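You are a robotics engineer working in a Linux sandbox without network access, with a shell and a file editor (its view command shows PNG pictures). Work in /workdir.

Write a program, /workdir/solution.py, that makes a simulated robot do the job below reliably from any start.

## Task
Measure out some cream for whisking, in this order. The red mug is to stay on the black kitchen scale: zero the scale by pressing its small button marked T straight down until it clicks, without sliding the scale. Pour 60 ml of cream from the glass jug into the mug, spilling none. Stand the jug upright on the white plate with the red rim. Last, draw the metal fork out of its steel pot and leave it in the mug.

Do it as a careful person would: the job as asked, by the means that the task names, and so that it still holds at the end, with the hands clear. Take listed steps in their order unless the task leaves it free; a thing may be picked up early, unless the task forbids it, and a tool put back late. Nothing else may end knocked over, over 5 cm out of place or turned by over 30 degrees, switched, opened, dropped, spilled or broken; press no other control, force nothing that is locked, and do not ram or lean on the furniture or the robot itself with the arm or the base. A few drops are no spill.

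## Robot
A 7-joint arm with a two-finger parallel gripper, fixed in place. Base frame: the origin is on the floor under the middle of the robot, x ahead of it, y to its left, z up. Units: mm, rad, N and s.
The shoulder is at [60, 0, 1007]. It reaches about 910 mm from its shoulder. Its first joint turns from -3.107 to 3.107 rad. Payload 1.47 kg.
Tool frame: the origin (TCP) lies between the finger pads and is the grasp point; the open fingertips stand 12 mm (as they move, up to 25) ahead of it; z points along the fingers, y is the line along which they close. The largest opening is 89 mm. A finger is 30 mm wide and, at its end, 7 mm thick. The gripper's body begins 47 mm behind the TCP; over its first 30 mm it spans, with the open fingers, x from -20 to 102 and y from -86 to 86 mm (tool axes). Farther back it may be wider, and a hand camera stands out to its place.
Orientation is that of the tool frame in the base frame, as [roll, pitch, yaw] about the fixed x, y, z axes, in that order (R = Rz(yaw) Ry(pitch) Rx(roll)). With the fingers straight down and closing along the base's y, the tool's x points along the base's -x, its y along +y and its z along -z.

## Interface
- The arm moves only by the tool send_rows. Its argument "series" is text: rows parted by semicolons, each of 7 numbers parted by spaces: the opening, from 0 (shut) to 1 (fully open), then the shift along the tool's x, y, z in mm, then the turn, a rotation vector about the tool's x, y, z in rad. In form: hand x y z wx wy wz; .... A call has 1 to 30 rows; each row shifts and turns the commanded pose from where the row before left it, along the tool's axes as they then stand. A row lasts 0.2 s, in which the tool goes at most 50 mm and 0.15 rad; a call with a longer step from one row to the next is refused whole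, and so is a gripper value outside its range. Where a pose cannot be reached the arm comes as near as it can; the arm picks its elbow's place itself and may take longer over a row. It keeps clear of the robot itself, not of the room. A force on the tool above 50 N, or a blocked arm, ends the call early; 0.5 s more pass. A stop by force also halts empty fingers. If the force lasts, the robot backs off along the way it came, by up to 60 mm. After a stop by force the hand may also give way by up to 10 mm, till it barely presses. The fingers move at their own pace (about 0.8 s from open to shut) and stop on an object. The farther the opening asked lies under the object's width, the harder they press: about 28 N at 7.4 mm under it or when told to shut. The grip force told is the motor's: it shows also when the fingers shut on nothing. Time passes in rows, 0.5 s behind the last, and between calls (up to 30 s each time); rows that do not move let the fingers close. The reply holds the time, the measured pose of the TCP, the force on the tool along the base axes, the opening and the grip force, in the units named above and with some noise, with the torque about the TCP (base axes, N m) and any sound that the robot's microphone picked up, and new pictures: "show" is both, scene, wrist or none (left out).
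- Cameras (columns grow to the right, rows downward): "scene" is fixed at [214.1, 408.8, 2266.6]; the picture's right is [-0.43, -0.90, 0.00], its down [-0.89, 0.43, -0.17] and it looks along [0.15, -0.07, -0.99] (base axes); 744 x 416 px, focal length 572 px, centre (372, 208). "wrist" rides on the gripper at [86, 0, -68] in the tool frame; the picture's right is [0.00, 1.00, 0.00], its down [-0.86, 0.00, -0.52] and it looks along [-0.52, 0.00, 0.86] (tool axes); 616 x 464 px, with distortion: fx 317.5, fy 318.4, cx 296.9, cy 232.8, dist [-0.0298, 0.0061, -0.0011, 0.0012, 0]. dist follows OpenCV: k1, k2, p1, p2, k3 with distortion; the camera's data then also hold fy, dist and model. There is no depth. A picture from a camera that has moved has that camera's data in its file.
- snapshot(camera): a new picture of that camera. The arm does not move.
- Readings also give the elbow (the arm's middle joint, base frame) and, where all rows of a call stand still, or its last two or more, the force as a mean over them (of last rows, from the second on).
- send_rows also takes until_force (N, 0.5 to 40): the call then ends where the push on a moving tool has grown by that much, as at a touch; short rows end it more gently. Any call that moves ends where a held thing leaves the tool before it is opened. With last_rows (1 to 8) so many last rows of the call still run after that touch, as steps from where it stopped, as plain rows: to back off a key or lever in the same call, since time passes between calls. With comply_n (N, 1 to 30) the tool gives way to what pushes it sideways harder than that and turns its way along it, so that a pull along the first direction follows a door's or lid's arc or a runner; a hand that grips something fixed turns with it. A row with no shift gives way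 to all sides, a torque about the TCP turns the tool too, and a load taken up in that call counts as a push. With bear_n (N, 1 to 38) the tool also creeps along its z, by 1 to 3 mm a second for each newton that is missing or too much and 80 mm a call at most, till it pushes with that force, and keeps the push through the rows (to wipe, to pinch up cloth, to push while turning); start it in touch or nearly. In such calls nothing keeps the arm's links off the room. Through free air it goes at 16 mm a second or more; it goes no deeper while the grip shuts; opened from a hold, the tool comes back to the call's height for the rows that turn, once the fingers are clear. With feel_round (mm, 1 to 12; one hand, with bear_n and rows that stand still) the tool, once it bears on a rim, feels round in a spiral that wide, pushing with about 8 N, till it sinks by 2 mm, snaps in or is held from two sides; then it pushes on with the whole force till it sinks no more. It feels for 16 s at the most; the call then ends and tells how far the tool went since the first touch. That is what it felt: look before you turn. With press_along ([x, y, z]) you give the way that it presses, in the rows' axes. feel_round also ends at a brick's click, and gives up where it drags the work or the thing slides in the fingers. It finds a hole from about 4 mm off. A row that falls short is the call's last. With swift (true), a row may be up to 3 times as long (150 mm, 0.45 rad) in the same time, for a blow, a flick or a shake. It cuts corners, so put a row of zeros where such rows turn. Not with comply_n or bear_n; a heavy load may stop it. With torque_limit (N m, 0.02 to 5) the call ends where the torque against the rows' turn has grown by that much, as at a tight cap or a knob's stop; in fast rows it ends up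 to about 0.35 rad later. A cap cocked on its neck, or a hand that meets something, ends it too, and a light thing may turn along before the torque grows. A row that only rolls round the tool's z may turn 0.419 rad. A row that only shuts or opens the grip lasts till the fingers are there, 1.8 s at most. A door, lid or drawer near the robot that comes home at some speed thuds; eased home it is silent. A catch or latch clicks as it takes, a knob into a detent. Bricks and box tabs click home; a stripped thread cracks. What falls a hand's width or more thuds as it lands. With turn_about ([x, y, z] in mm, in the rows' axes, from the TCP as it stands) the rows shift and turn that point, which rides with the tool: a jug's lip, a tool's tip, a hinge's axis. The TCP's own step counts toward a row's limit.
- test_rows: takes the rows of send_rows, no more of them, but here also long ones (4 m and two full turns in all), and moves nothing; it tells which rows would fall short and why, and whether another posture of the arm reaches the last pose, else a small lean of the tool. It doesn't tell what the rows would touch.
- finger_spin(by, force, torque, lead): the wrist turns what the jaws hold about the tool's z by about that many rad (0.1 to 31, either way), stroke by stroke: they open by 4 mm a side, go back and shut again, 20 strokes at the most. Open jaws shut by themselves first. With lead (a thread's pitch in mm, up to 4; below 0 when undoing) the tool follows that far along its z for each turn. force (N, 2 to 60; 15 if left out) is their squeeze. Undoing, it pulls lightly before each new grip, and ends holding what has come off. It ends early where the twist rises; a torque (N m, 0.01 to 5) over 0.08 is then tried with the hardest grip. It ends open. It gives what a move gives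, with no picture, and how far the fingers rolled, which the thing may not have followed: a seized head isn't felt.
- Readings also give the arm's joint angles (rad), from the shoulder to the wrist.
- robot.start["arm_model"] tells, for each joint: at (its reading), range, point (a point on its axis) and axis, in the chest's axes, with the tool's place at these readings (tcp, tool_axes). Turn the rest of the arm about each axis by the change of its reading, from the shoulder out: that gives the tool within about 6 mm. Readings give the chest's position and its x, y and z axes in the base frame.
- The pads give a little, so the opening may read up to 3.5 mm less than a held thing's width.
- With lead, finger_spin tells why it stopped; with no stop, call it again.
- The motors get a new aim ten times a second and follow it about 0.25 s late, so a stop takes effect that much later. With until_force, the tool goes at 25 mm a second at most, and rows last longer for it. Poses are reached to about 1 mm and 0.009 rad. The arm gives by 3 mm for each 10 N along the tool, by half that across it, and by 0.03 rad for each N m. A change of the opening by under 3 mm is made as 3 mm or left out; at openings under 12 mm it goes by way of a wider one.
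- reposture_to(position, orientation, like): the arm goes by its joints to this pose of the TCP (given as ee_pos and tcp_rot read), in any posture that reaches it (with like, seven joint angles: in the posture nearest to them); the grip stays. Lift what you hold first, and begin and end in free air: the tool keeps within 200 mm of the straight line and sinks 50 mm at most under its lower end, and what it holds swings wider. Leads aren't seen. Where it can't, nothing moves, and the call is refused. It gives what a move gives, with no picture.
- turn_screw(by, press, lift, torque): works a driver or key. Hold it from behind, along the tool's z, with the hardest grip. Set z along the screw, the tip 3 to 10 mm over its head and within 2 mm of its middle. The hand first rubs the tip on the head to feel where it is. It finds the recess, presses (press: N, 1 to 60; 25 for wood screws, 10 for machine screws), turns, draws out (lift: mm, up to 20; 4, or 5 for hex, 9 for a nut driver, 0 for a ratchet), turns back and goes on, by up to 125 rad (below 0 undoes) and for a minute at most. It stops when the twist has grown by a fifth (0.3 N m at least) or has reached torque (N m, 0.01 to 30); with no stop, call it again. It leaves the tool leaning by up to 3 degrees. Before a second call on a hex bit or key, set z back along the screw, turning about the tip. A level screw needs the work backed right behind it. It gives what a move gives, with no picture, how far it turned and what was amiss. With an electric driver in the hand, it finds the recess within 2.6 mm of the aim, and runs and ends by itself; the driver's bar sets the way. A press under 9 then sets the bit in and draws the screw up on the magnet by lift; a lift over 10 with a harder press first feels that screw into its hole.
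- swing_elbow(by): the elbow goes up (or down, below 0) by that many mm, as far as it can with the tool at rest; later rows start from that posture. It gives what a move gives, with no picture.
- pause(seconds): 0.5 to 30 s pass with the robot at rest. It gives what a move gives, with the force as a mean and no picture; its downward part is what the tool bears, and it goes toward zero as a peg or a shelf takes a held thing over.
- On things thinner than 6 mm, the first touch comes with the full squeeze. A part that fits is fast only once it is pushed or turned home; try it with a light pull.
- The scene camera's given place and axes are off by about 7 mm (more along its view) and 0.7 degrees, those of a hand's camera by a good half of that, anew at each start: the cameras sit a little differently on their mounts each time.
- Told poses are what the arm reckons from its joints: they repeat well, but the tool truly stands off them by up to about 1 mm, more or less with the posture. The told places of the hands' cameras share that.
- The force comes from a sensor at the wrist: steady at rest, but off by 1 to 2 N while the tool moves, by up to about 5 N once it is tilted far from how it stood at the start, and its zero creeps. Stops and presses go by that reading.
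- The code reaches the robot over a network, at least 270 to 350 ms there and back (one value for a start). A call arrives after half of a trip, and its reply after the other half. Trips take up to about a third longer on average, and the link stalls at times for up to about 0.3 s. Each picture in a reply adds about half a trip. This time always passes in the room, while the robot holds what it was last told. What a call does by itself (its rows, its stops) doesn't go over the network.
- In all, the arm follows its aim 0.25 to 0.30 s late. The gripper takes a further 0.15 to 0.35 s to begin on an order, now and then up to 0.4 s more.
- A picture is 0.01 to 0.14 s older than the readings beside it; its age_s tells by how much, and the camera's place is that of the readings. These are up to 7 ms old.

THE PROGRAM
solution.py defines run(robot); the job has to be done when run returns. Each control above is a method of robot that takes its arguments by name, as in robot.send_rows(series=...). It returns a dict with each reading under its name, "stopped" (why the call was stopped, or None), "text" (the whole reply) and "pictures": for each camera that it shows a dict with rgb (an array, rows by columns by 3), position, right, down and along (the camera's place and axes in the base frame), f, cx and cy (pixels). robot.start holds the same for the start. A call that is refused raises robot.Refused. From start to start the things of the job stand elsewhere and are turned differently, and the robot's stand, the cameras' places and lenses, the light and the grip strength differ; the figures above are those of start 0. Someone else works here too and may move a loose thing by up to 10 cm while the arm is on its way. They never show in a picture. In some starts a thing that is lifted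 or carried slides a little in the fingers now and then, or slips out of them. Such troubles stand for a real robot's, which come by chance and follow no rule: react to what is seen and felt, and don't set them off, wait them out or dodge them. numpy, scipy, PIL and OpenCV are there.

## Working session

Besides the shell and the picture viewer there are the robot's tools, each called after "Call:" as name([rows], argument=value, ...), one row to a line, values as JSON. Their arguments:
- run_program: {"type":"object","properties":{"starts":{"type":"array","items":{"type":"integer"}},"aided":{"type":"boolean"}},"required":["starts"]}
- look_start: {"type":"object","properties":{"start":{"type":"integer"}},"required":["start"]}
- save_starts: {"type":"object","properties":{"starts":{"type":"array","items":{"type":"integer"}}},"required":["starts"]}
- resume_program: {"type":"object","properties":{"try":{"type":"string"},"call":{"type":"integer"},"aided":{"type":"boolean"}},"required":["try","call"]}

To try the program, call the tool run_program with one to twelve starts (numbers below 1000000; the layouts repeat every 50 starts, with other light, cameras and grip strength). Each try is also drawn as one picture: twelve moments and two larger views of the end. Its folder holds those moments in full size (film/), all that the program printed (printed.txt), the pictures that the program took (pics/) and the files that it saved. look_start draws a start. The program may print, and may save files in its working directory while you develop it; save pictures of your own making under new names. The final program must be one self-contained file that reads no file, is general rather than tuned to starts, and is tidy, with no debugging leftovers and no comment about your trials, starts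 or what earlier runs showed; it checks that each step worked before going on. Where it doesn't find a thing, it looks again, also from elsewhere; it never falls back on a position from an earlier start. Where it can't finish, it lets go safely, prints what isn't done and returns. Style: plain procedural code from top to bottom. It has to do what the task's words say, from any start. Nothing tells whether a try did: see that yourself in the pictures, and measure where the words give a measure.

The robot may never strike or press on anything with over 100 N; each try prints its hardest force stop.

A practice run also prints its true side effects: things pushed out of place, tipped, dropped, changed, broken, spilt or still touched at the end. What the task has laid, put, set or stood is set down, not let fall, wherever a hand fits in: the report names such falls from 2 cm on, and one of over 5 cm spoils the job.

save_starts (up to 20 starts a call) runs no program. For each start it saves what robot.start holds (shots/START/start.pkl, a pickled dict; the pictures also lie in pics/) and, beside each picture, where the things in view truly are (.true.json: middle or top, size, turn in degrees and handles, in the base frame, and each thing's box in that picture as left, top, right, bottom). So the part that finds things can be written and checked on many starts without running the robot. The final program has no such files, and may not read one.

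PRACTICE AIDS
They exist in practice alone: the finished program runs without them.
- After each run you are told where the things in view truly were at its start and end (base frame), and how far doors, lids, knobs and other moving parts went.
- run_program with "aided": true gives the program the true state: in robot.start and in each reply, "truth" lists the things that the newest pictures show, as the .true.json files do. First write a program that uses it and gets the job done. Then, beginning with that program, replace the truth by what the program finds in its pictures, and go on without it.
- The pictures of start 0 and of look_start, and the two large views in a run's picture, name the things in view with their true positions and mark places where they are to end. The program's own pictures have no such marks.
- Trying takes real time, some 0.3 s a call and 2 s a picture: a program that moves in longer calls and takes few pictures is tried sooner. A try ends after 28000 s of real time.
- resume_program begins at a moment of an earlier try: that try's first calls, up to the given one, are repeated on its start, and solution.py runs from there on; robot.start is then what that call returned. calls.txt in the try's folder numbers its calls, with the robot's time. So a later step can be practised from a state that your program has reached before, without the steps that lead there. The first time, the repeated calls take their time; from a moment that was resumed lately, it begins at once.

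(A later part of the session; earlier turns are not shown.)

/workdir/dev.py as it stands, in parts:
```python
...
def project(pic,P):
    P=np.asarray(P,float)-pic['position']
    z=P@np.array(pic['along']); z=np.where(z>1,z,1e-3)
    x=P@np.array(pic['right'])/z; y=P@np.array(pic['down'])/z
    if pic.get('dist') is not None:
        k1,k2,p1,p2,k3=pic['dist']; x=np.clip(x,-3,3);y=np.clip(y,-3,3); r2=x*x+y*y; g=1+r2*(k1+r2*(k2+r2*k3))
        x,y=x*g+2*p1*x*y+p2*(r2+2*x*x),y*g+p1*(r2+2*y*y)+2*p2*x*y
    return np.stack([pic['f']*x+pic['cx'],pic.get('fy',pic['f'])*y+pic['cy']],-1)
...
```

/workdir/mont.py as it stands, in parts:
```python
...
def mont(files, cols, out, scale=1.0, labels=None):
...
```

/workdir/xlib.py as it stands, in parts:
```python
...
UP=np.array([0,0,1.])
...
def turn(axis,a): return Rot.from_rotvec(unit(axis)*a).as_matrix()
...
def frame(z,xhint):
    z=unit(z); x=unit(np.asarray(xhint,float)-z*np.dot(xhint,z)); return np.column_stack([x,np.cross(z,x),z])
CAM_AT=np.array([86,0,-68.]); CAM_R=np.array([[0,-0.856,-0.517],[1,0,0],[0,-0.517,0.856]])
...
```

View /workdir/tmp/a.png

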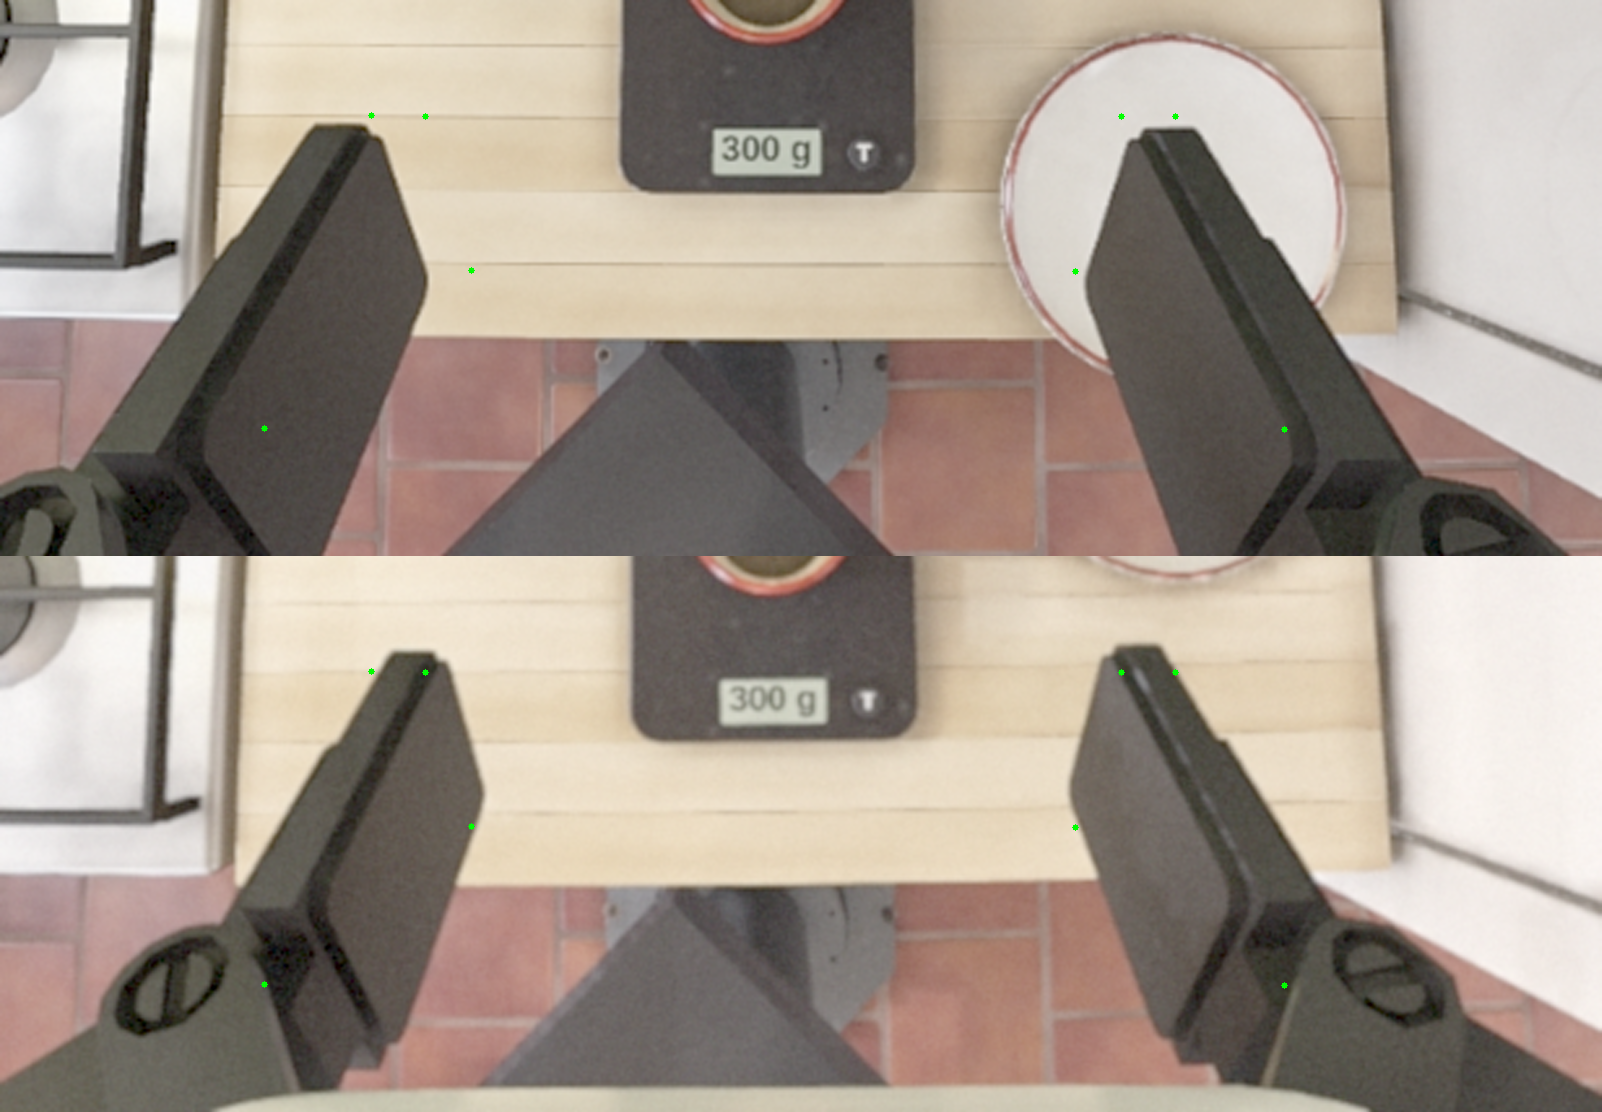

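```bash
cd /workdir; ls; cat xlib.py; cat e6.py; cat dev.py; cat mont.py; nproc; free -g
```

```text
chk.py
d1.py
dev.py
e1.py
e2.py
e3.py
e4.py
e5.py
e6.py
f1.py
m1.py
mont.py
pics
runs
shots
solution.py
start0
tab.py
tmp
vis.py
xlib.py
import numpy as np, cv2, pickle, time
from scipy.spatial.transform import Rotation as Rot
UP=np.array([0,0,1.])
def unit(v):
    v=np.asarray(v,float); return v/np.linalg.norm(v)
def turn(axis,a): return Rot.from_rotvec(unit(axis)*a).as_matrix()
def pose(r): return np.array(r['ee_pos'],float), Rot.from_euler('xyz',r['tcp_rot']).as_matrix()
def frame(z,xhint):
    z=unit(z); x=unit(np.asarray(xhint,float)-z*np.dot(xhint,z)); return np.column_stack([x,np.cross(z,x),z])
CAM_AT=np.array([86,0,-68.]); CAM_R=np.array([[0,-0.856,-0.517],[1,0,0],[0,-0.517,0.856]])
def look(eye,target,down):
    a=unit(np.asarray(target,float)-eye); d=unit(np.asarray(down,float)-a*np.dot(down,a))
    R=np.column_stack([np.cross(d,a),d,a])@CAM_R.T
    R=Rot.from_matrix(R).as_matrix()
    return np.asarray(eye,float)-R@CAM_AT,R
def fk(model,q,chest):
    R=np.eye(3); t=np.zeros(3); pts=[];axes=[]
    for i in range(7):
        a=unit(model['axis'][i]); p=np.array(model['point'][i])+chest
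        pts.append(R@p+t); axes.append(R@a)
        Ri=turn(a,q[i]-model['at'][i]); t=t+R@(p-Ri@p); R=R@Ri
    return R@(np.array(model['tcp'])+chest)+t, R@np.array(model['tool_axes']).T, np.array(pts),np.array(axes)
def ik(model,q,chest,p,R,n=60):
    q=np.array(q,float); lim=np.array(model['range'])
    for _ in range(n):
        pp,RR,pts,ax=fk(model,q,chest)
        e=np.r_[(p-pp)/300,Rot.from_matrix(R@RR.T).as_rotvec()]
        if np.linalg.norm(e)<1e-3: break
        J=np.vstack([np.cross(ax,pp-pts).T/300,ax.T])
        dq=J.T@np.linalg.solve(J@J.T+1e-3*np.eye(6),e); dq*=min(1,0.4/np.abs(dq).max())
        q=np.clip(q+dq,lim[:,0]+0.03,lim[:,1]-0.03)
    return q,np.linalg.norm(e)
S={}
def rows_to(p0,R0,p1,R1,hand,mm=40,rad=0.12):
    w=Rot.from_matrix(R0.T@R1).as_rotvec()
    n=int(max(1,np.ceil(np.linalg.norm(p1-p0)/mm),np.ceil(np.linalg.norm(w)/rad)))
    out=[];R=R0
    for k in range(n):
        d=R.T@(p1-p0)/n
        out.append('%.4f %.2f %.2f %.2f %.5f %.5f %.5f'%(hand,*d,*(w/n))); R=R@Rot.from_rotvec(w/n).as_matrix()
    return out
def go(robot,p,R,hand=1.0,mm=40,rad=0.12,show=None,settle=0,**kw):
    p=np.asarray(p,float)
    p0,R0=pose(S['r']); rows=rows_to(p0,R0,p,R,hand,mm,rad)+['%.4f 0 0 0 0 0 0'%hand]*settle
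    while rows:
        k=dict(kw)
        if show and len(rows)<=30: k['show']=show
        S['r']=r=robot.send_rows(series='; '.join(rows[:30]),**k); rows=rows[30:]
        if r['stopped']: print('STOPPED',r['stopped']); break
    p1,R1=pose(r)
    if S.get('v',1): print('go t=%.1f err'%r['time_s'],(p1-p).round(1),Rot.from_matrix(R1@R.T).as_rotvec().round(3),'F',r['force'],'T',r['wrist_torque'],'w',r['gripper_width'],'q',np.round(r['joint angles'],2))
    return r
def kframe(truth):
    T={t['name']:t for t in truth}
    s=T['kitchen scale']; a=np.radians(s['yaw'])
    return np.array([s['centre'][0],s['centre'][1],0.]),turn(UP,a),T
def tr(r,name):
    L=[t for t in r['truth'] if t['name']==name]
    return L[0] if L else None
def path(robot,pts,hand,mm=40,rad=0.12,show=None,settle=0,**kw):
    p0,R0=S['cmd']; rows=[]
    for p,R in pts:
        rows+=rows_to(p0,R0,p,R,hand,mm,rad); p0,R0=p,R
    rows+=['%.4f 0 0 0 0 0 0'%hand]*settle
    while rows:
        k=dict(kw)
        if show and len(rows)<=30: k['show']=show
        S['r']=r=robot.send_rows(series='; '.join(rows[:30]),**k); rows=rows[30:]
        if r['stopped']: print('STOPPED',r['stopped'][:70]); break
    p1,R1=pose(r); e=np.linalg.norm(p1-p0); ea=np.linalg.norm(Rot.from_matrix(R1@R0.T).as_rotvec())
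    S['cmd']=(p1,R1) if r['stopped'] or e>4 or ea>0.03 else (p0,R0)
    j=tr(r,'cream jug') if show else None
    print('t=%.1f e %.1f %.3f'%(r['time_s'],e,ea),'F',r['force'],'w',r['gripper_width'],r['gripper_force'],'q',np.round(r['joint angles'],1),(j['centre'],j['tilt']) if j else '',r.get('heard',''))
    return r
def run(robot):
    S['r']=robot.start; S['cmd']=pose(robot.start)
    o,K,T=kframe(robot.start['truth'])
    P=lambda *a:o+K@np.array(a,float)
    V=lambda *a:K@np.array(a,float)
    def mv(p,R,hand,**k): return path(robot,[(np.array(p,float),R)],hand,**k)
    p,R=look(P(0,-20,1370),P(0,30,870),V(0,-1,0))
    mv(p,S['cmd'][1],1,mm=48)
    r=robot.reposture_to(position=p.tolist(),orientation=Rot.from_matrix(R).as_euler('xyz').tolist(),like=[np.arctan2(p[1],p[0]-60),-0.55,0,1.95,0,1.1,0]); print(r['text']); S['cmd']=pose(r)
    r=robot.snapshot(camera='wrist')
    b=np.array(T['kitchen scale tare button']['handles'][0]); R=frame(-UP,V(-0.5,1,0))
    mv(*look(b+V(-30,0,230),b+V(-30,0,0),V(0,-1,0)),1,show='wrist')
    R=frame(-UP,V(1,0.3,0))
    mv(b+[0,0,130],R,0); mv(b+[0,0,32],R,0)
    mv(b+[0,0,15],R,0,mm=1.5,until_force=5)
    r=mv(b+[0,0,200],R,0)
    j=T['cream jug']; c=np.array(j['centre'])
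    r=mv(*look(c+[0,0,290],c,V(0,-1,0)),1,show='wrist')
    j=tr(r,'cream jug'); a=np.radians(j['yaw']); d=-np.array([np.cos(a),np.sin(a),0]); c=np.array(j['centre'])+d*23.5; c[2]=870
    J=np.column_stack([d,np.cross(UP,d),UP]); phi=np.radians(55)
    G=frame([np.sin(phi),0,-np.cos(phi)],[np.cos(phi),0,np.sin(phi)]); g=np.array([-77.5,0,100.])
    def tool(c,J,back=0): return c+J@(g-G[:,2]*back),J@G
    mv(*tool(c+[0,0,30],J,70),0.45,show='wrist')
    mv(*tool(c,J,40),0.45)
    mv(*tool(c,J),0.45,mm=12,show='wrist')
    mv(*tool(c,J),0,settle=4,show='wrist')
    Y=lambda deg:turn([0,1,0],np.radians(deg))
    edge=np.array([39,0,0.])
    def byedge(c,J,deg,h): return tool(c+J@edge+[0,0,h]-J@Y(deg)@edge,J@Y(deg))
    path(robot,[byedge(c,J,10,3),byedge(c,J,20,30)],0,mm=12,rad=0.06,show='wrist')
    mug=P(0,18,980); H=K@turn(UP,np.radians(20))
    def pour(th,inn=15,extra=0):
        Jt=H@Y(th); h=min(8+(41-inn)*np.tan(np.radians(92.6-th)),60) if inn<41 else 40
        return tool(mug+[0,0,h+extra]-H[:,0]*inn-Jt@[45,0,130],Jt)
    mv(*pour(20,60,30),0,mm=20,rad=0.06,show='wrist')
    path(robot,[pour(30,35,10),pour(40,18)],0,mm=10,rad=0.05,show='wrist')
    for th in list(np.arange(46,68.1,2)):
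        mv(*pour(th),0,mm=10,rad=0.015,show='wrist',settle=2)
        if th in (60,62,64,66):
            for k in range(2): r=robot.snapshot(camera='wrist')
    path(robot,[pour(55),pour(40,18),pour(30,35,10),pour(20,60,30)],0,mm=12,rad=0.06,show='wrist')
    pl=np.array(T['dessert plate']['centre']); pl[2]=881
    hd=pl-P(0,-140,881); Jp=turn(UP,np.arctan2(hd[1],hd[0]))
    p,R=S['cmd']; mv(p+[0,0,60],R,0,mm=15)
    mv(*byedge(pl,Jp,20,125),0,mm=25,rad=0.06,show='wrist')
    path(robot,[byedge(pl,Jp,20,30),byedge(pl,Jp,0,8)],0,mm=15,rad=0.06,show='wrist')
    mv(*byedge(pl,Jp,0,-10),0,mm=2,until_force=4,show='wrist')
    mv(*S['cmd'],0.45,settle=4)
    mv(*tool(pl+[0,0,20],Jp,60),0.45,mm=15,show='wrist')
    mv(*look(P(0,-20,1370),P(0,30,870),V(0,-1,0)),1,show='wrist')
    f=T['fork']; a=np.radians(f['yaw']); t=np.radians(f['tilt']-90); ax=np.array([np.cos(a)*np.sin(t),np.sin(a)*np.sin(t),np.cos(t)])
    tip=np.array(f['centre'])+ax*97.5; lean=np.array([np.cos(a),np.sin(a),0])
    for e in ((-170,140,1180),(-90,200,1200),(10,120,1180)):
        mv(*look(P(*e),P(-80,245,1020),V(0,-1,-1)),0.5,show='wrist')
    R=frame(-ax,-lean)
    mv(tip+ax*60,R,0.48,show='wrist')
    mv(tip+ax*1,R,0.48,mm=8,show='wrist',until_force=4)
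    r=mv(tip+ax*1,R,0,settle=4,show='wrist')
    r=mv(tip+ax*30-lean*5,R,0,mm=8,show='wrist'); print(tr(r,'fork'))
    r=mv(tip+ax*60+[0,0,110],R,0,mm=15,show='wrist'); print(tr(r,'fork'))
    t=np.radians(32); ax2=lean*np.sin(t)+UP*np.cos(t); R2=frame(-ax2,-lean)
    foot=P(0,18,898)-lean*24
    r=mv(foot+ax2*(196+130),R2,0,mm=20,show='wrist'); print(tr(r,'fork'))
    r=mv(foot+ax2*(196+20),R2,0,mm=15,show='wrist'); print(tr(r,'fork'))
    r=mv(foot+ax2*(196-10),R2,0,mm=2,until_force=2,show='wrist'); print(tr(r,'fork'))
    r=mv(*S['cmd'],0.5,settle=4,show='wrist'); print(tr(r,'fork'))
    p,R=S['cmd']; r=mv(p+ax2*80,R,0.5,mm=15,show='wrist'); print(tr(r,'fork'))
    mv(*look(P(0,-20,1370),P(0,30,870),V(0,-1,0)),1,show='wrist')
import json,pickle,numpy as np,cv2,os
def load(i): return pickle.load(open(f'/workdir/shots/{i}/start.pkl','rb'))
def truth(i):
    T={}
    for c in ('scene','wrist'):
        for t in json.load(open(f'/workdir/shots/{i}/pics/000_{c}.true.json'))['things']: T[t['name']]=t
    return T
def kframe(T):
    s=T['kitchen scale']; a=np.radians(s['yaw'])
    R=np.array([[np.cos(a),-np.sin(a),0],[np.sin(a),np.cos(a),0],[0,0,1]])
    return np.array([s['centre'][0],s['centre'][1],0.]),R
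def project(pic,P):
    P=np.asarray(P,float)-pic['position']
    z=P@np.array(pic['along']); z=np.where(z>1,z,1e-3)
    x=P@np.array(pic['right'])/z; y=P@np.array(pic['down'])/z
    if pic.get('dist') is not None:
        k1,k2,p1,p2,k3=pic['dist']; x=np.clip(x,-3,3);y=np.clip(y,-3,3); r2=x*x+y*y; g=1+r2*(k1+r2*(k2+r2*k3))
        x,y=x*g+2*p1*x*y+p2*(r2+2*x*x),y*g+p1*(r2+2*y*y)+2*p2*x*y
    return np.stack([pic['f']*x+pic['cx'],pic.get('fy',pic['f'])*y+pic['cy']],-1)
def rect(pic,o,eu,ev,ur,vr,step):
    u=np.arange(ur[0],ur[1],step); v=np.arange(vr[1],vr[0],-step)
    P=o+u[None,:,None]*eu+v[:,None,None]*ev
    q=project(pic,P).astype(np.float32)
    return cv2.remap(np.ascontiguousarray(pic['rgb'][...,::-1]),q[...,0],q[...,1],cv2.INTER_CUBIC)
def loadpic(path):
    p=json.load(open(path[:-4]+'.json'))
    for k in ('position','right','down','along'): p[k]=np.array(p[k])
    p['rgb']=cv2.imread(path)[...,::-1].copy(); return p
import sys, cv2, numpy as np
def mont(files, cols, out, scale=1.0, labels=None):
    ims=[cv2.imread(f) if isinstance(f,str) else f for f in files]
    ims=[cv2.resize(i,None,fx=scale,fy=scale,interpolation=cv2.INTER_AREA if scale<1 else cv2.INTER_CUBIC) for i in ims]
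    h=max(i.shape[0] for i in ims); w=max(i.shape[1] for i in ims)
    rows=(len(ims)+cols-1)//cols
    M=np.zeros((rows*h,cols*w,3),np.uint8)
    for k,i in enumerate(ims):
        r,c=divmod(k,cols); M[r*h:r*h+i.shape[0],c*w:c*w+i.shape[1]]=i
        if labels: cv2.putText(M,str(labels[k]),(c*w+4,r*h+18),0,0.6,(0,255,0),2)
    cv2.imwrite(out,M)
if __name__=='__main__':
    mont(sys.argv[4:],int(sys.argv[2]),sys.argv[1],float(sys.argv[3]),[f.split('/')[-1][:12] for f in sys.argv[4:]])
2
               total        used        free      shared  buff/cache   available
Mem:               3           0           3           0           0           3
Swap:              0           0           0
```

```bash
cd /workdir; ls runs; ls runs/003_start0/pics | head -50; ls runs/009_start22/pics | tr '\n' ' '; python3 mont.py tmp/a.png 2 1.0 runs/003_start0/pics/002_wrist.png runs/003_start0/pics/004_wrist.png runs/003_start0/pics/005_wrist.png runs/003_start0/pics/008_wrist.png
```

```text
003_start0
004_start7
005_start7
006_start7
007_start7
008_start18
008_start22
008_start35
009_start22
009_start35
000_scene.json
000_scene.png
000_wrist.json
000_wrist.png
001_wrist.json
001_wrist.png
002_wrist.json
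002_wrist.png
004_wrist.json
004_wrist.png
005_wrist.json
005_wrist.png
007_wrist.json
007_wrist.png
008_wrist.json
008_wrist.png
009_wrist.json
009_wrist.png
011_wrist.json
011_wrist.png
012_wrist.json
012_wrist.png
014_wrist.json
014_wrist.png
015_wrist.json
015_wrist.png
016_wrist.json
016_wrist.png
018_wrist.json
018_wrist.png
019_wrist.json
019_wrist.png
000_scene.json 000_scene.png 000_wrist.json 000_wrist.png 004_wrist.json 004_wrist.png 005_wrist.json 005_wrist.png 012_wrist.json 012_wrist.png 013_wrist.json 013_wrist.png 016_wrist.json 016_wrist.png 017_wrist.json 017_wrist.png 019_wrist.json 019_wrist.png 020_wrist.json 020_wrist.png 022_wrist.json 022_wrist.png 023_wrist.json 023_wrist.png 025_wrist.json 025_wrist.png 026_wrist.json 026_wrist.png 027_wrist.json 027_wrist.png 029_wrist.json 029_wrist.png 030_wrist.json 030_wrist.png 031_wrist.json 031_wrist.png 033_wrist.json 033_wrist.png 034_wrist.json 034_wrist.png 035_wrist.json 035_wrist.png 036_wrist.json 036_wrist.png 038_wrist.json 038_wrist.png 039_wrist.json 039_wrist.png 040_wrist.json 040_wrist.png 041_wrist.json 041_wrist.png 042_wrist.json 042_wrist.png 043_wrist.json 043_wrist.png 045_wrist.json 045_wrist.png 046_wrist.json 046_wrist.png 047_wrist.json 047_wrist.png 048_wrist.json 048_wrist.png 051_wrist.json 051_wrist.png 053_wrist.json 053_wrist.png 054_wrist.json 054_wrist.png 057_wrist.json 057_wrist.png 058_wrist.json 058_wrist.png 060_wrist.json 060_wrist.png 061_wrist.json 061_wrist.png 063_wrist.json 063_wrist.png 064_wrist.json 064_wrist.png 066_wrist.json 066_wrist.png 067_wrist.json 067_wrist.png 069_wrist.json 069_wrist.png 070_wrist.json 070_wrist.png 071_wrist.json 071_wrist.png 073_wrist.json 073_wrist.png 074_wrist.json 074_wrist.png 076_wrist.json 076_wrist.png 077_wrist.json 077_wrist.png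 078_wrist.json 078_wrist.png 
```

View /workdir/tmp/a.png

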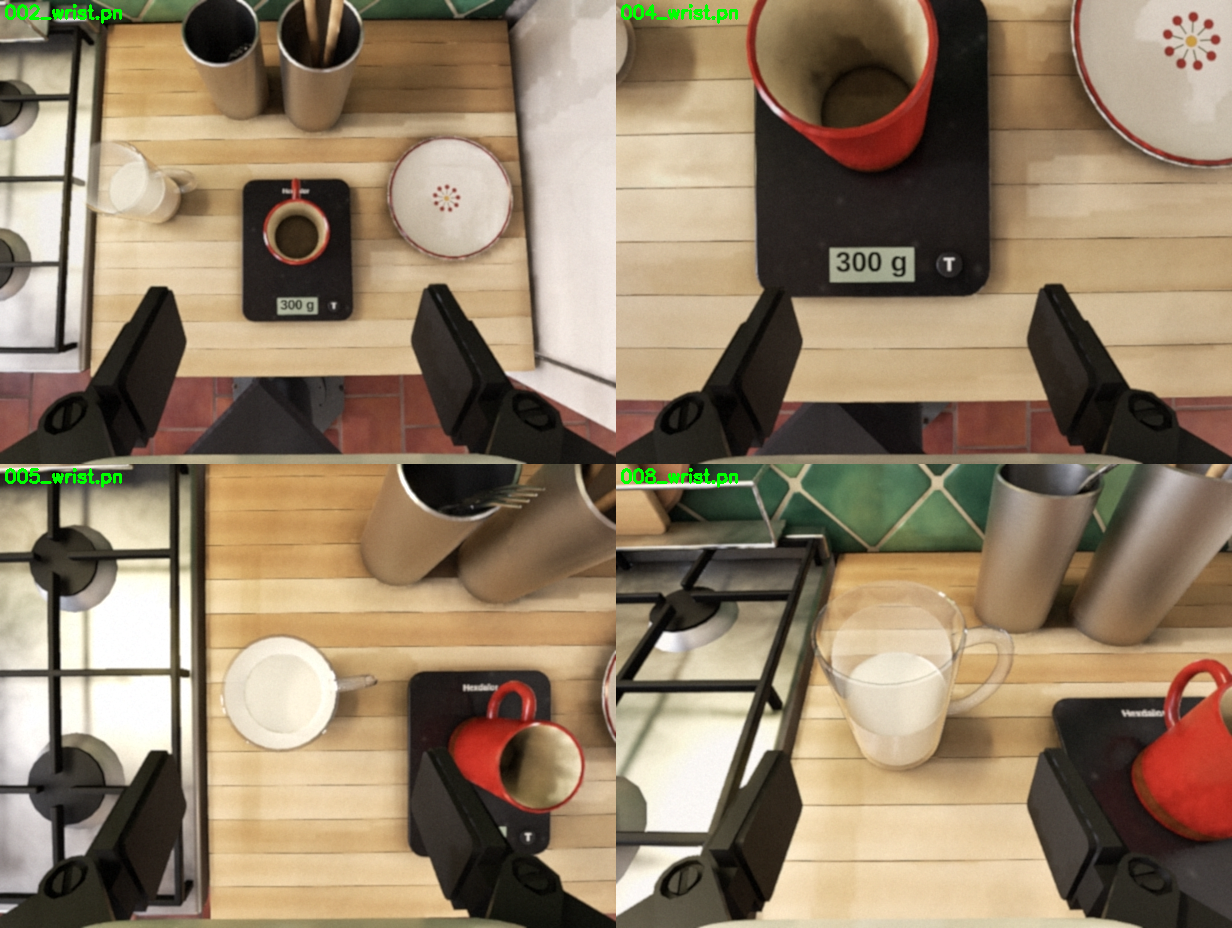

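```bash
cd /workdir; fc-list 2>/dev/null | head; find / \( -name "*.ttf" -o -name "*.otf" \) 2>/dev/null | grep -v proc | head -30; python3 -c "import PIL,cv2,scipy,numpy;print(PIL.__version__,cv2.__version__,scipy.__version__,numpy.__version__)"; P=runs/009_start22/pics; python3 mont.py tmp/a.png 3 0.8 $P/013_wrist.png $P/016_wrist.png $P/019_wrist.png $P/020_wrist.png $P/022_wrist.png $P/040_wrist.png $P/051_wrist.png $P/053_wrist.png $P/054_wrist.png
```

```text
12.3.0 4.12.0 1.16.1 2.3.5
```

View /workdir/tmp/a.png

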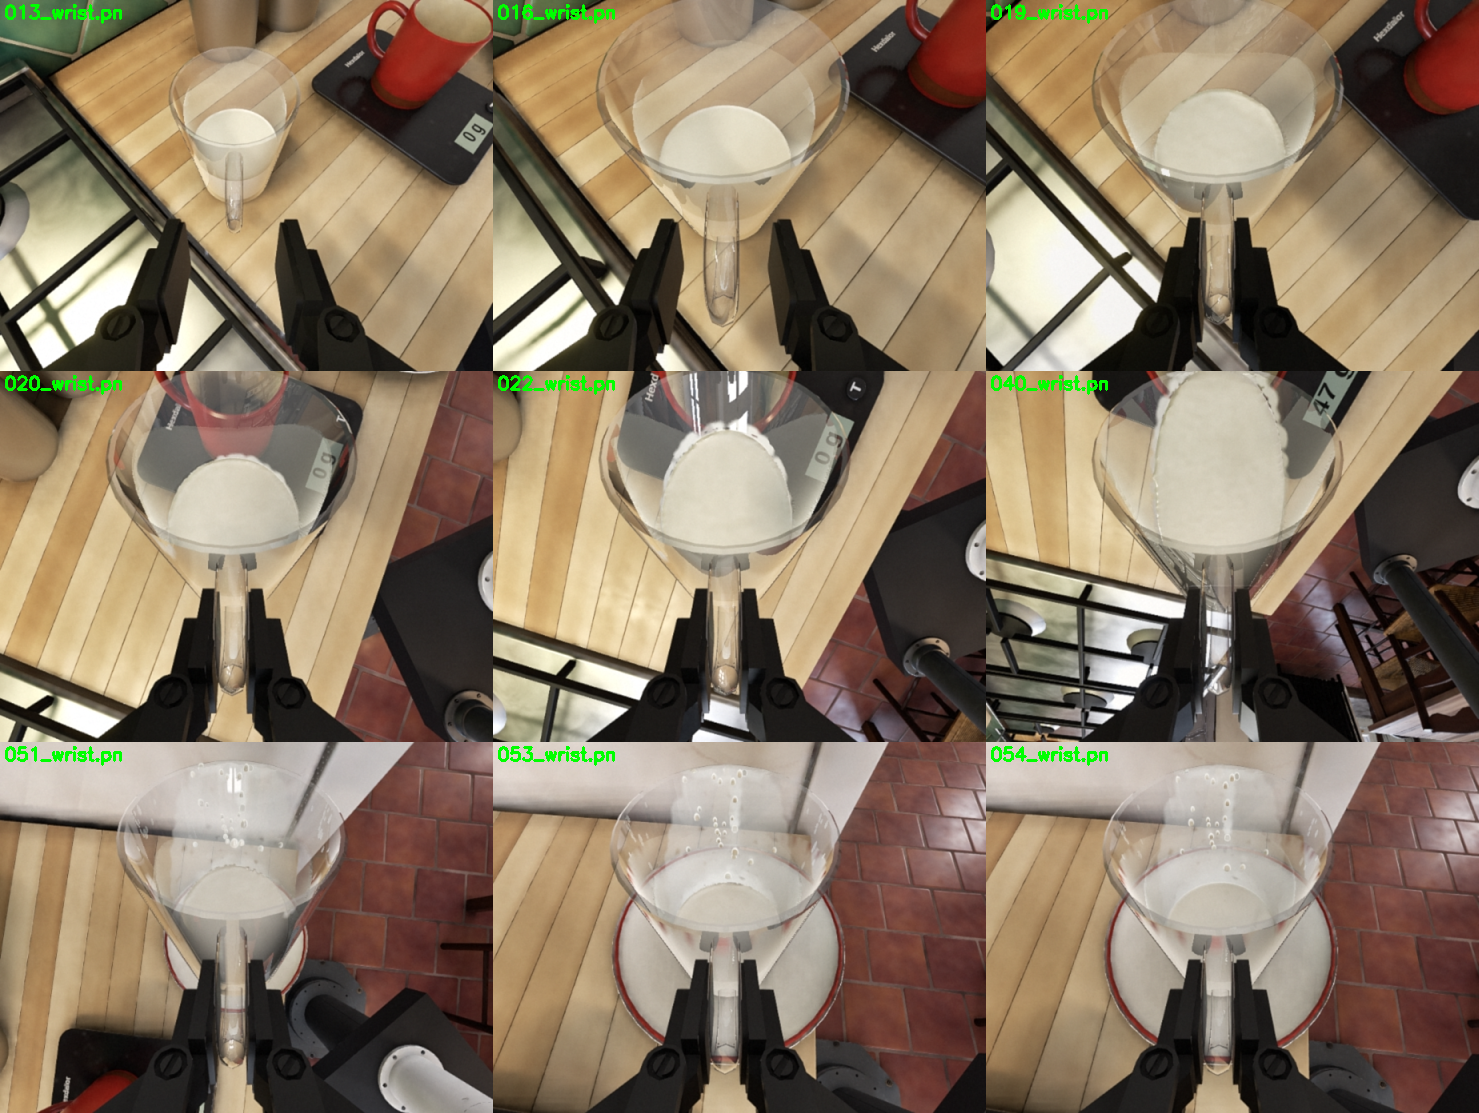

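```bash
cd /workdir; P=runs/009_start22/pics; python3 - <<'E'
import cv2,numpy as np
from mont import mont
P='runs/009_start22/pics/'
a=cv2.imread(P+'012_wrist.png'); h,w=a.shape[:2]
a=cv2.resize(a[116:348,154:462],None,fx=2,fy=2,interpolation=cv2.INTER_CUBIC)
mont([a]+[P+'%03d_wrist.png'%k for k in (61,63,64,66,67,69,70,73)],3,'tmp/a.png',0.8,['jug',61,63,64,66,67,69,70,73])
E
```

```text
(no output)
```

View /workdir/tmp/a.png

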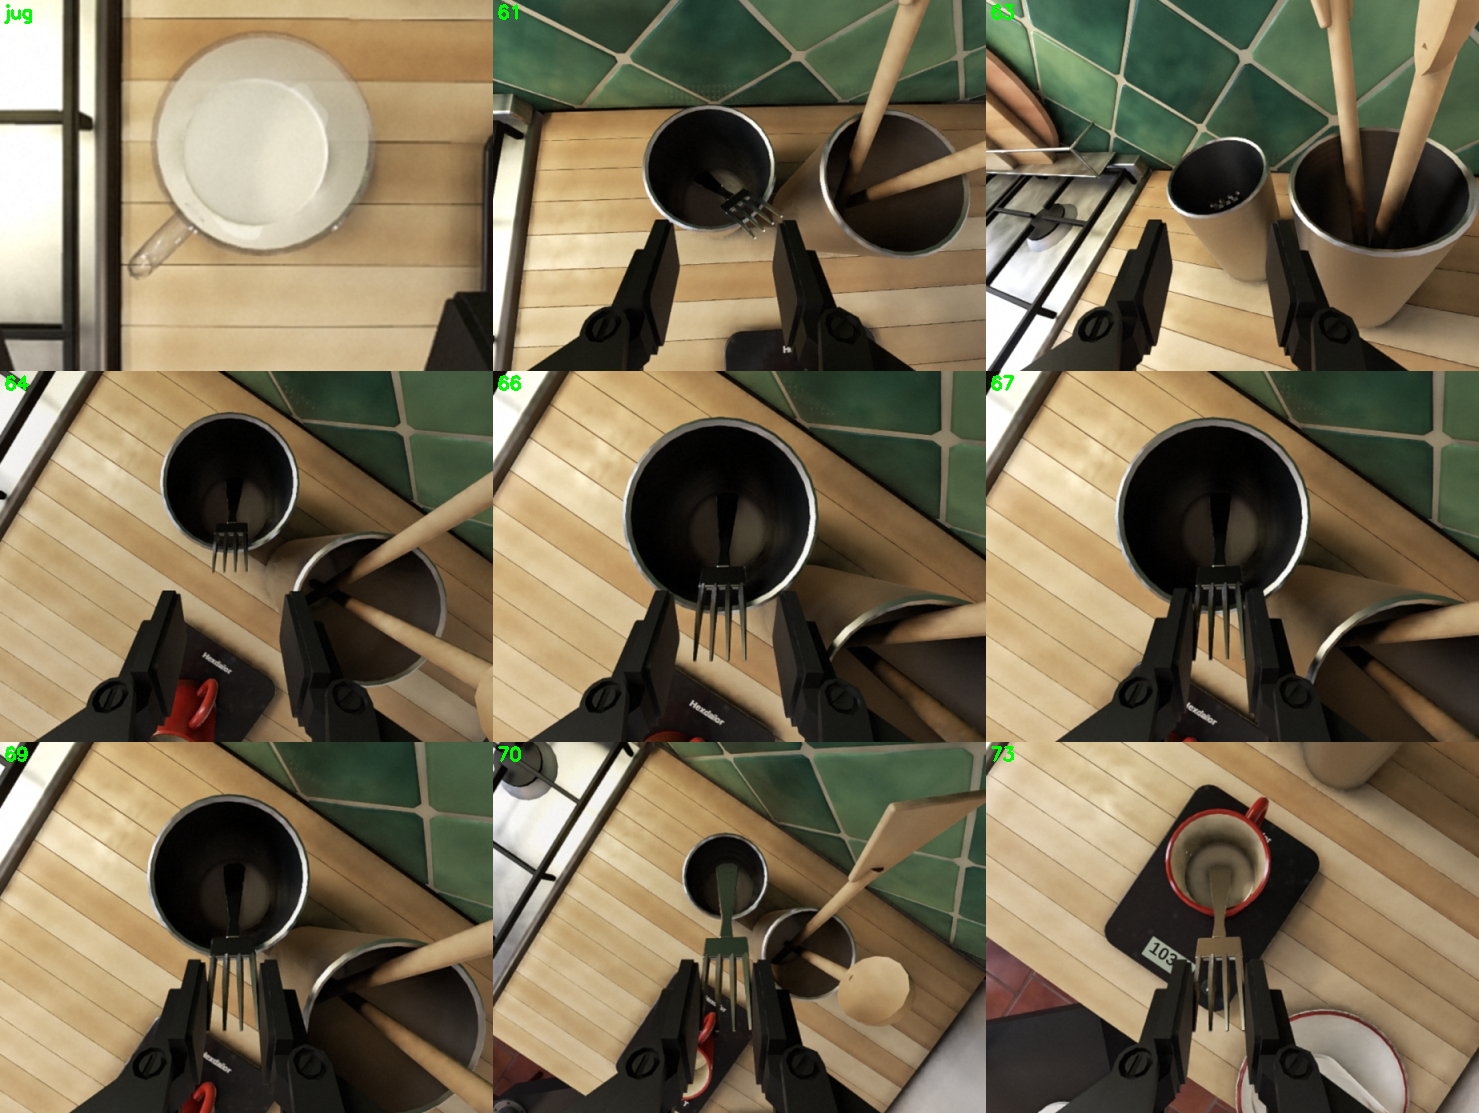

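```bash
cd /workdir; cat > vis2.py <<'E'
import numpy as np
from xlib import *
from dev import project
phi=np.radians(55); G=frame([np.sin(phi),0,-np.cos(phi)],[np.cos(phi),0,np.sin(phi)]); g=np.array([-77.5,0,100.])
Y=lambda d:turn([0,1,0],np.radians(d)); Z=lambda d:turn(UP,np.radians(d))
mug=np.array([0,18,980.])
disp=np.array([[u,-86+v,888] for u in (-22,-10,0,10,22) for v in (-8,8)],float)
a=np.linspace(0,2*np.pi,180); rim=np.stack([46*np.cos(a),46*np.sin(a),130+0*a],1)
import cv2
for psi in (0,10,20,30,40):
  for beta in (-40,-30,-20,-10,0,10,20):
    out=[]
    for th in (50,58,66,74):
        H=Z(psi); Jt=H@Y(th); h=min(8+26*np.tan(np.radians(92.6-th)),60)
        c=mug+[0,0,h]-H[:,0]*15-Jt@[45,0,130]; J=Jt@Z(beta)
        p=c+J@g; R=J@G; C=R@CAM_R
        pic=dict(position=p+R@CAM_AT,right=C[:,0],down=C[:,1],along=C[:,2],f=317.5,cx=297,cy=233)
        q=project(pic,disp); hull=cv2.convexHull(project(pic,np.vstack([c+rim@J.T,c+(rim*[.87,.87,0])@J.T])).astype(np.float32))
        clear=min(-cv2.pointPolygonTest(hull,(float(x),float(y)),True) for x,y in q)
        out.append('%4.0f %4.0f %4.0f |'%(q[:,1].min(),616-q[:,0].max(),clear))
    print(psi,beta,*out, (p-mug).round(0))
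E
python3 vis2.py
```

```text
0 -40  -45  321  -15 |  -81  326   12 | -120  330   39 | -163  332   68 | [-73.  50. 109.]
0 -30  -45  282  -15 |  -82  284   11 | -121  285   38 | -163  285   67 | [-75.  39. 116.]
0 -20  -41  245  -11 |  -78  243   15 | -116  239   42 | -158  229   70 | [-76.  27. 122.]
0 -10  -32  204   -2 |  -68  195   23 | -107  183   49 | -150  167   78 | [-77.  13. 125.]
0 0  -18  157   12 |  -54  143   36 |  -93  126   62 | -136  105   91 | [-78.   0. 126.]
0 10   -1  110   32 |  -37   90   55 |  -76   67   80 | -119   40  109 | [-77. -13. 125.]
0 20   22   63   58 |  -14   37   79 |  -53    8  104 |  -95  -27  133 | [-76. -27. 122.]
10 -40  -15  316  -40 |  -46  322  -16 |  -79  328    9 | -113  333   35 | [-80.  36. 109.]
10 -30  -14  282  -39 |  -45  285  -16 |  -78  287    9 | -113  284   34 | [-80.  25. 116.]
10 -20   -9  246  -35 |  -41  242  -12 |  -74  237   12 | -110  230   37 | [-80.  13. 122.]
10 -10   -1  203  -26 |  -33  195   -4 |  -67  186   19 | -102  175   44 | [-78.  -0. 125.]
10 0   12  160  -10 |  -20  149    9 |  -54  135   31 |  -89  119   56 | [-76. -13. 126.]
10 10   30  119   11 |   -2  102   28 |  -36   84   49 |  -71   63   73 | [-74. -27. 125.]
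10 20   53   78   37 |   22   56   52 |  -12   32   72 |  -47    5   95 | [-71. -39. 122.]
20 -40   14  315  -63 |  -13  323  -41 |  -42  330  -19 |  -73  333    4 | [-85.  22. 109.]
20 -30   14  283  -63 |  -14  285  -41 |  -43  285  -18 |  -74  284    4 | [-83.  11. 116.]
20 -20   18  244  -58 |  -10  243  -38 |  -40  240  -16 |  -70  235    7 | [-81.  -1. 122.]
20 -10   27  206  -49 |   -2  201  -30 |  -31  194   -9 |  -62  186   13 | [-77. -14. 125.]
20 0   40  168  -32 |   11  159  -17 |  -18  149    2 |  -49  137   24 | [-73. -27. 126.]
20 10   58  131   -8 |   29  118    3 |   -0  104   20 |  -31   87   40 | [-68. -39. 125.]
20 20   81   96   18 |   53   79   27 |   24   59   42 |   -7   38   62 | [-63. -51. 122.]
30 -40   39  317  -87 |   15  323  -67 |  -11  328  -46 |  -38  332  -24 | [-88.   7. 109.]
30 -30   40  282  -85 |   14  285  -66 |  -12  287  -46 |  -39  288  -25 | [-84.  -4. 116.]
30 -20   44  247  -81 |   18  247  -61 |   -8  246  -42 |  -36  244  -22 | [-79. -15. 122.]
30 -10   53  213  -71 |   27  210  -55 |    0  206  -35 |  -28  200  -15 | [-74. -27. 125.]
30 0   66  179  -51 |   39  173  -41 |   13  165  -24 |  -15  157   -4 | [-67. -39. 126.]
30 10   83  148  -25 |   57  137  -20 |   31  126   -7 |    3  114   11 | [-60. -50. 125.]
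30 20  105  117    1 |   80  103    5 |   54   88   15 |   26   71   31 | [-53. -61. 122.]
40 -40   63  315 -110 |   41  323  -90 |   18  330  -69 |   -7  336  -47 | [-88.  -9. 109.]
40 -30   64  284 -108 |   41  289  -90 |   17  293  -70 |   -8  296  -49 | [-82. -18. 116.]
40 -20   68  253 -102 |   44  255  -86 |   20  256  -68 |   -5  256  -48 | [-75. -29. 122.]
40 -10   76  223  -85 |   52  222  -77 |   28  220  -61 |    2  217  -42 | [-68. -39. 125.]
40 0   88  194  -62 |   64  189  -64 |   39  184  -49 |   14  178  -31 | [-59. -50. 126.]
40 10  105  166  -38 |   81  158  -41 |   56  150  -33 |   31  140  -16 | [-51. -60. 125.]
40 20  125  141  -14 |  102  129  -16 |   77  117  -10 |   52  103    3 | [-41. -69. 122.]
```

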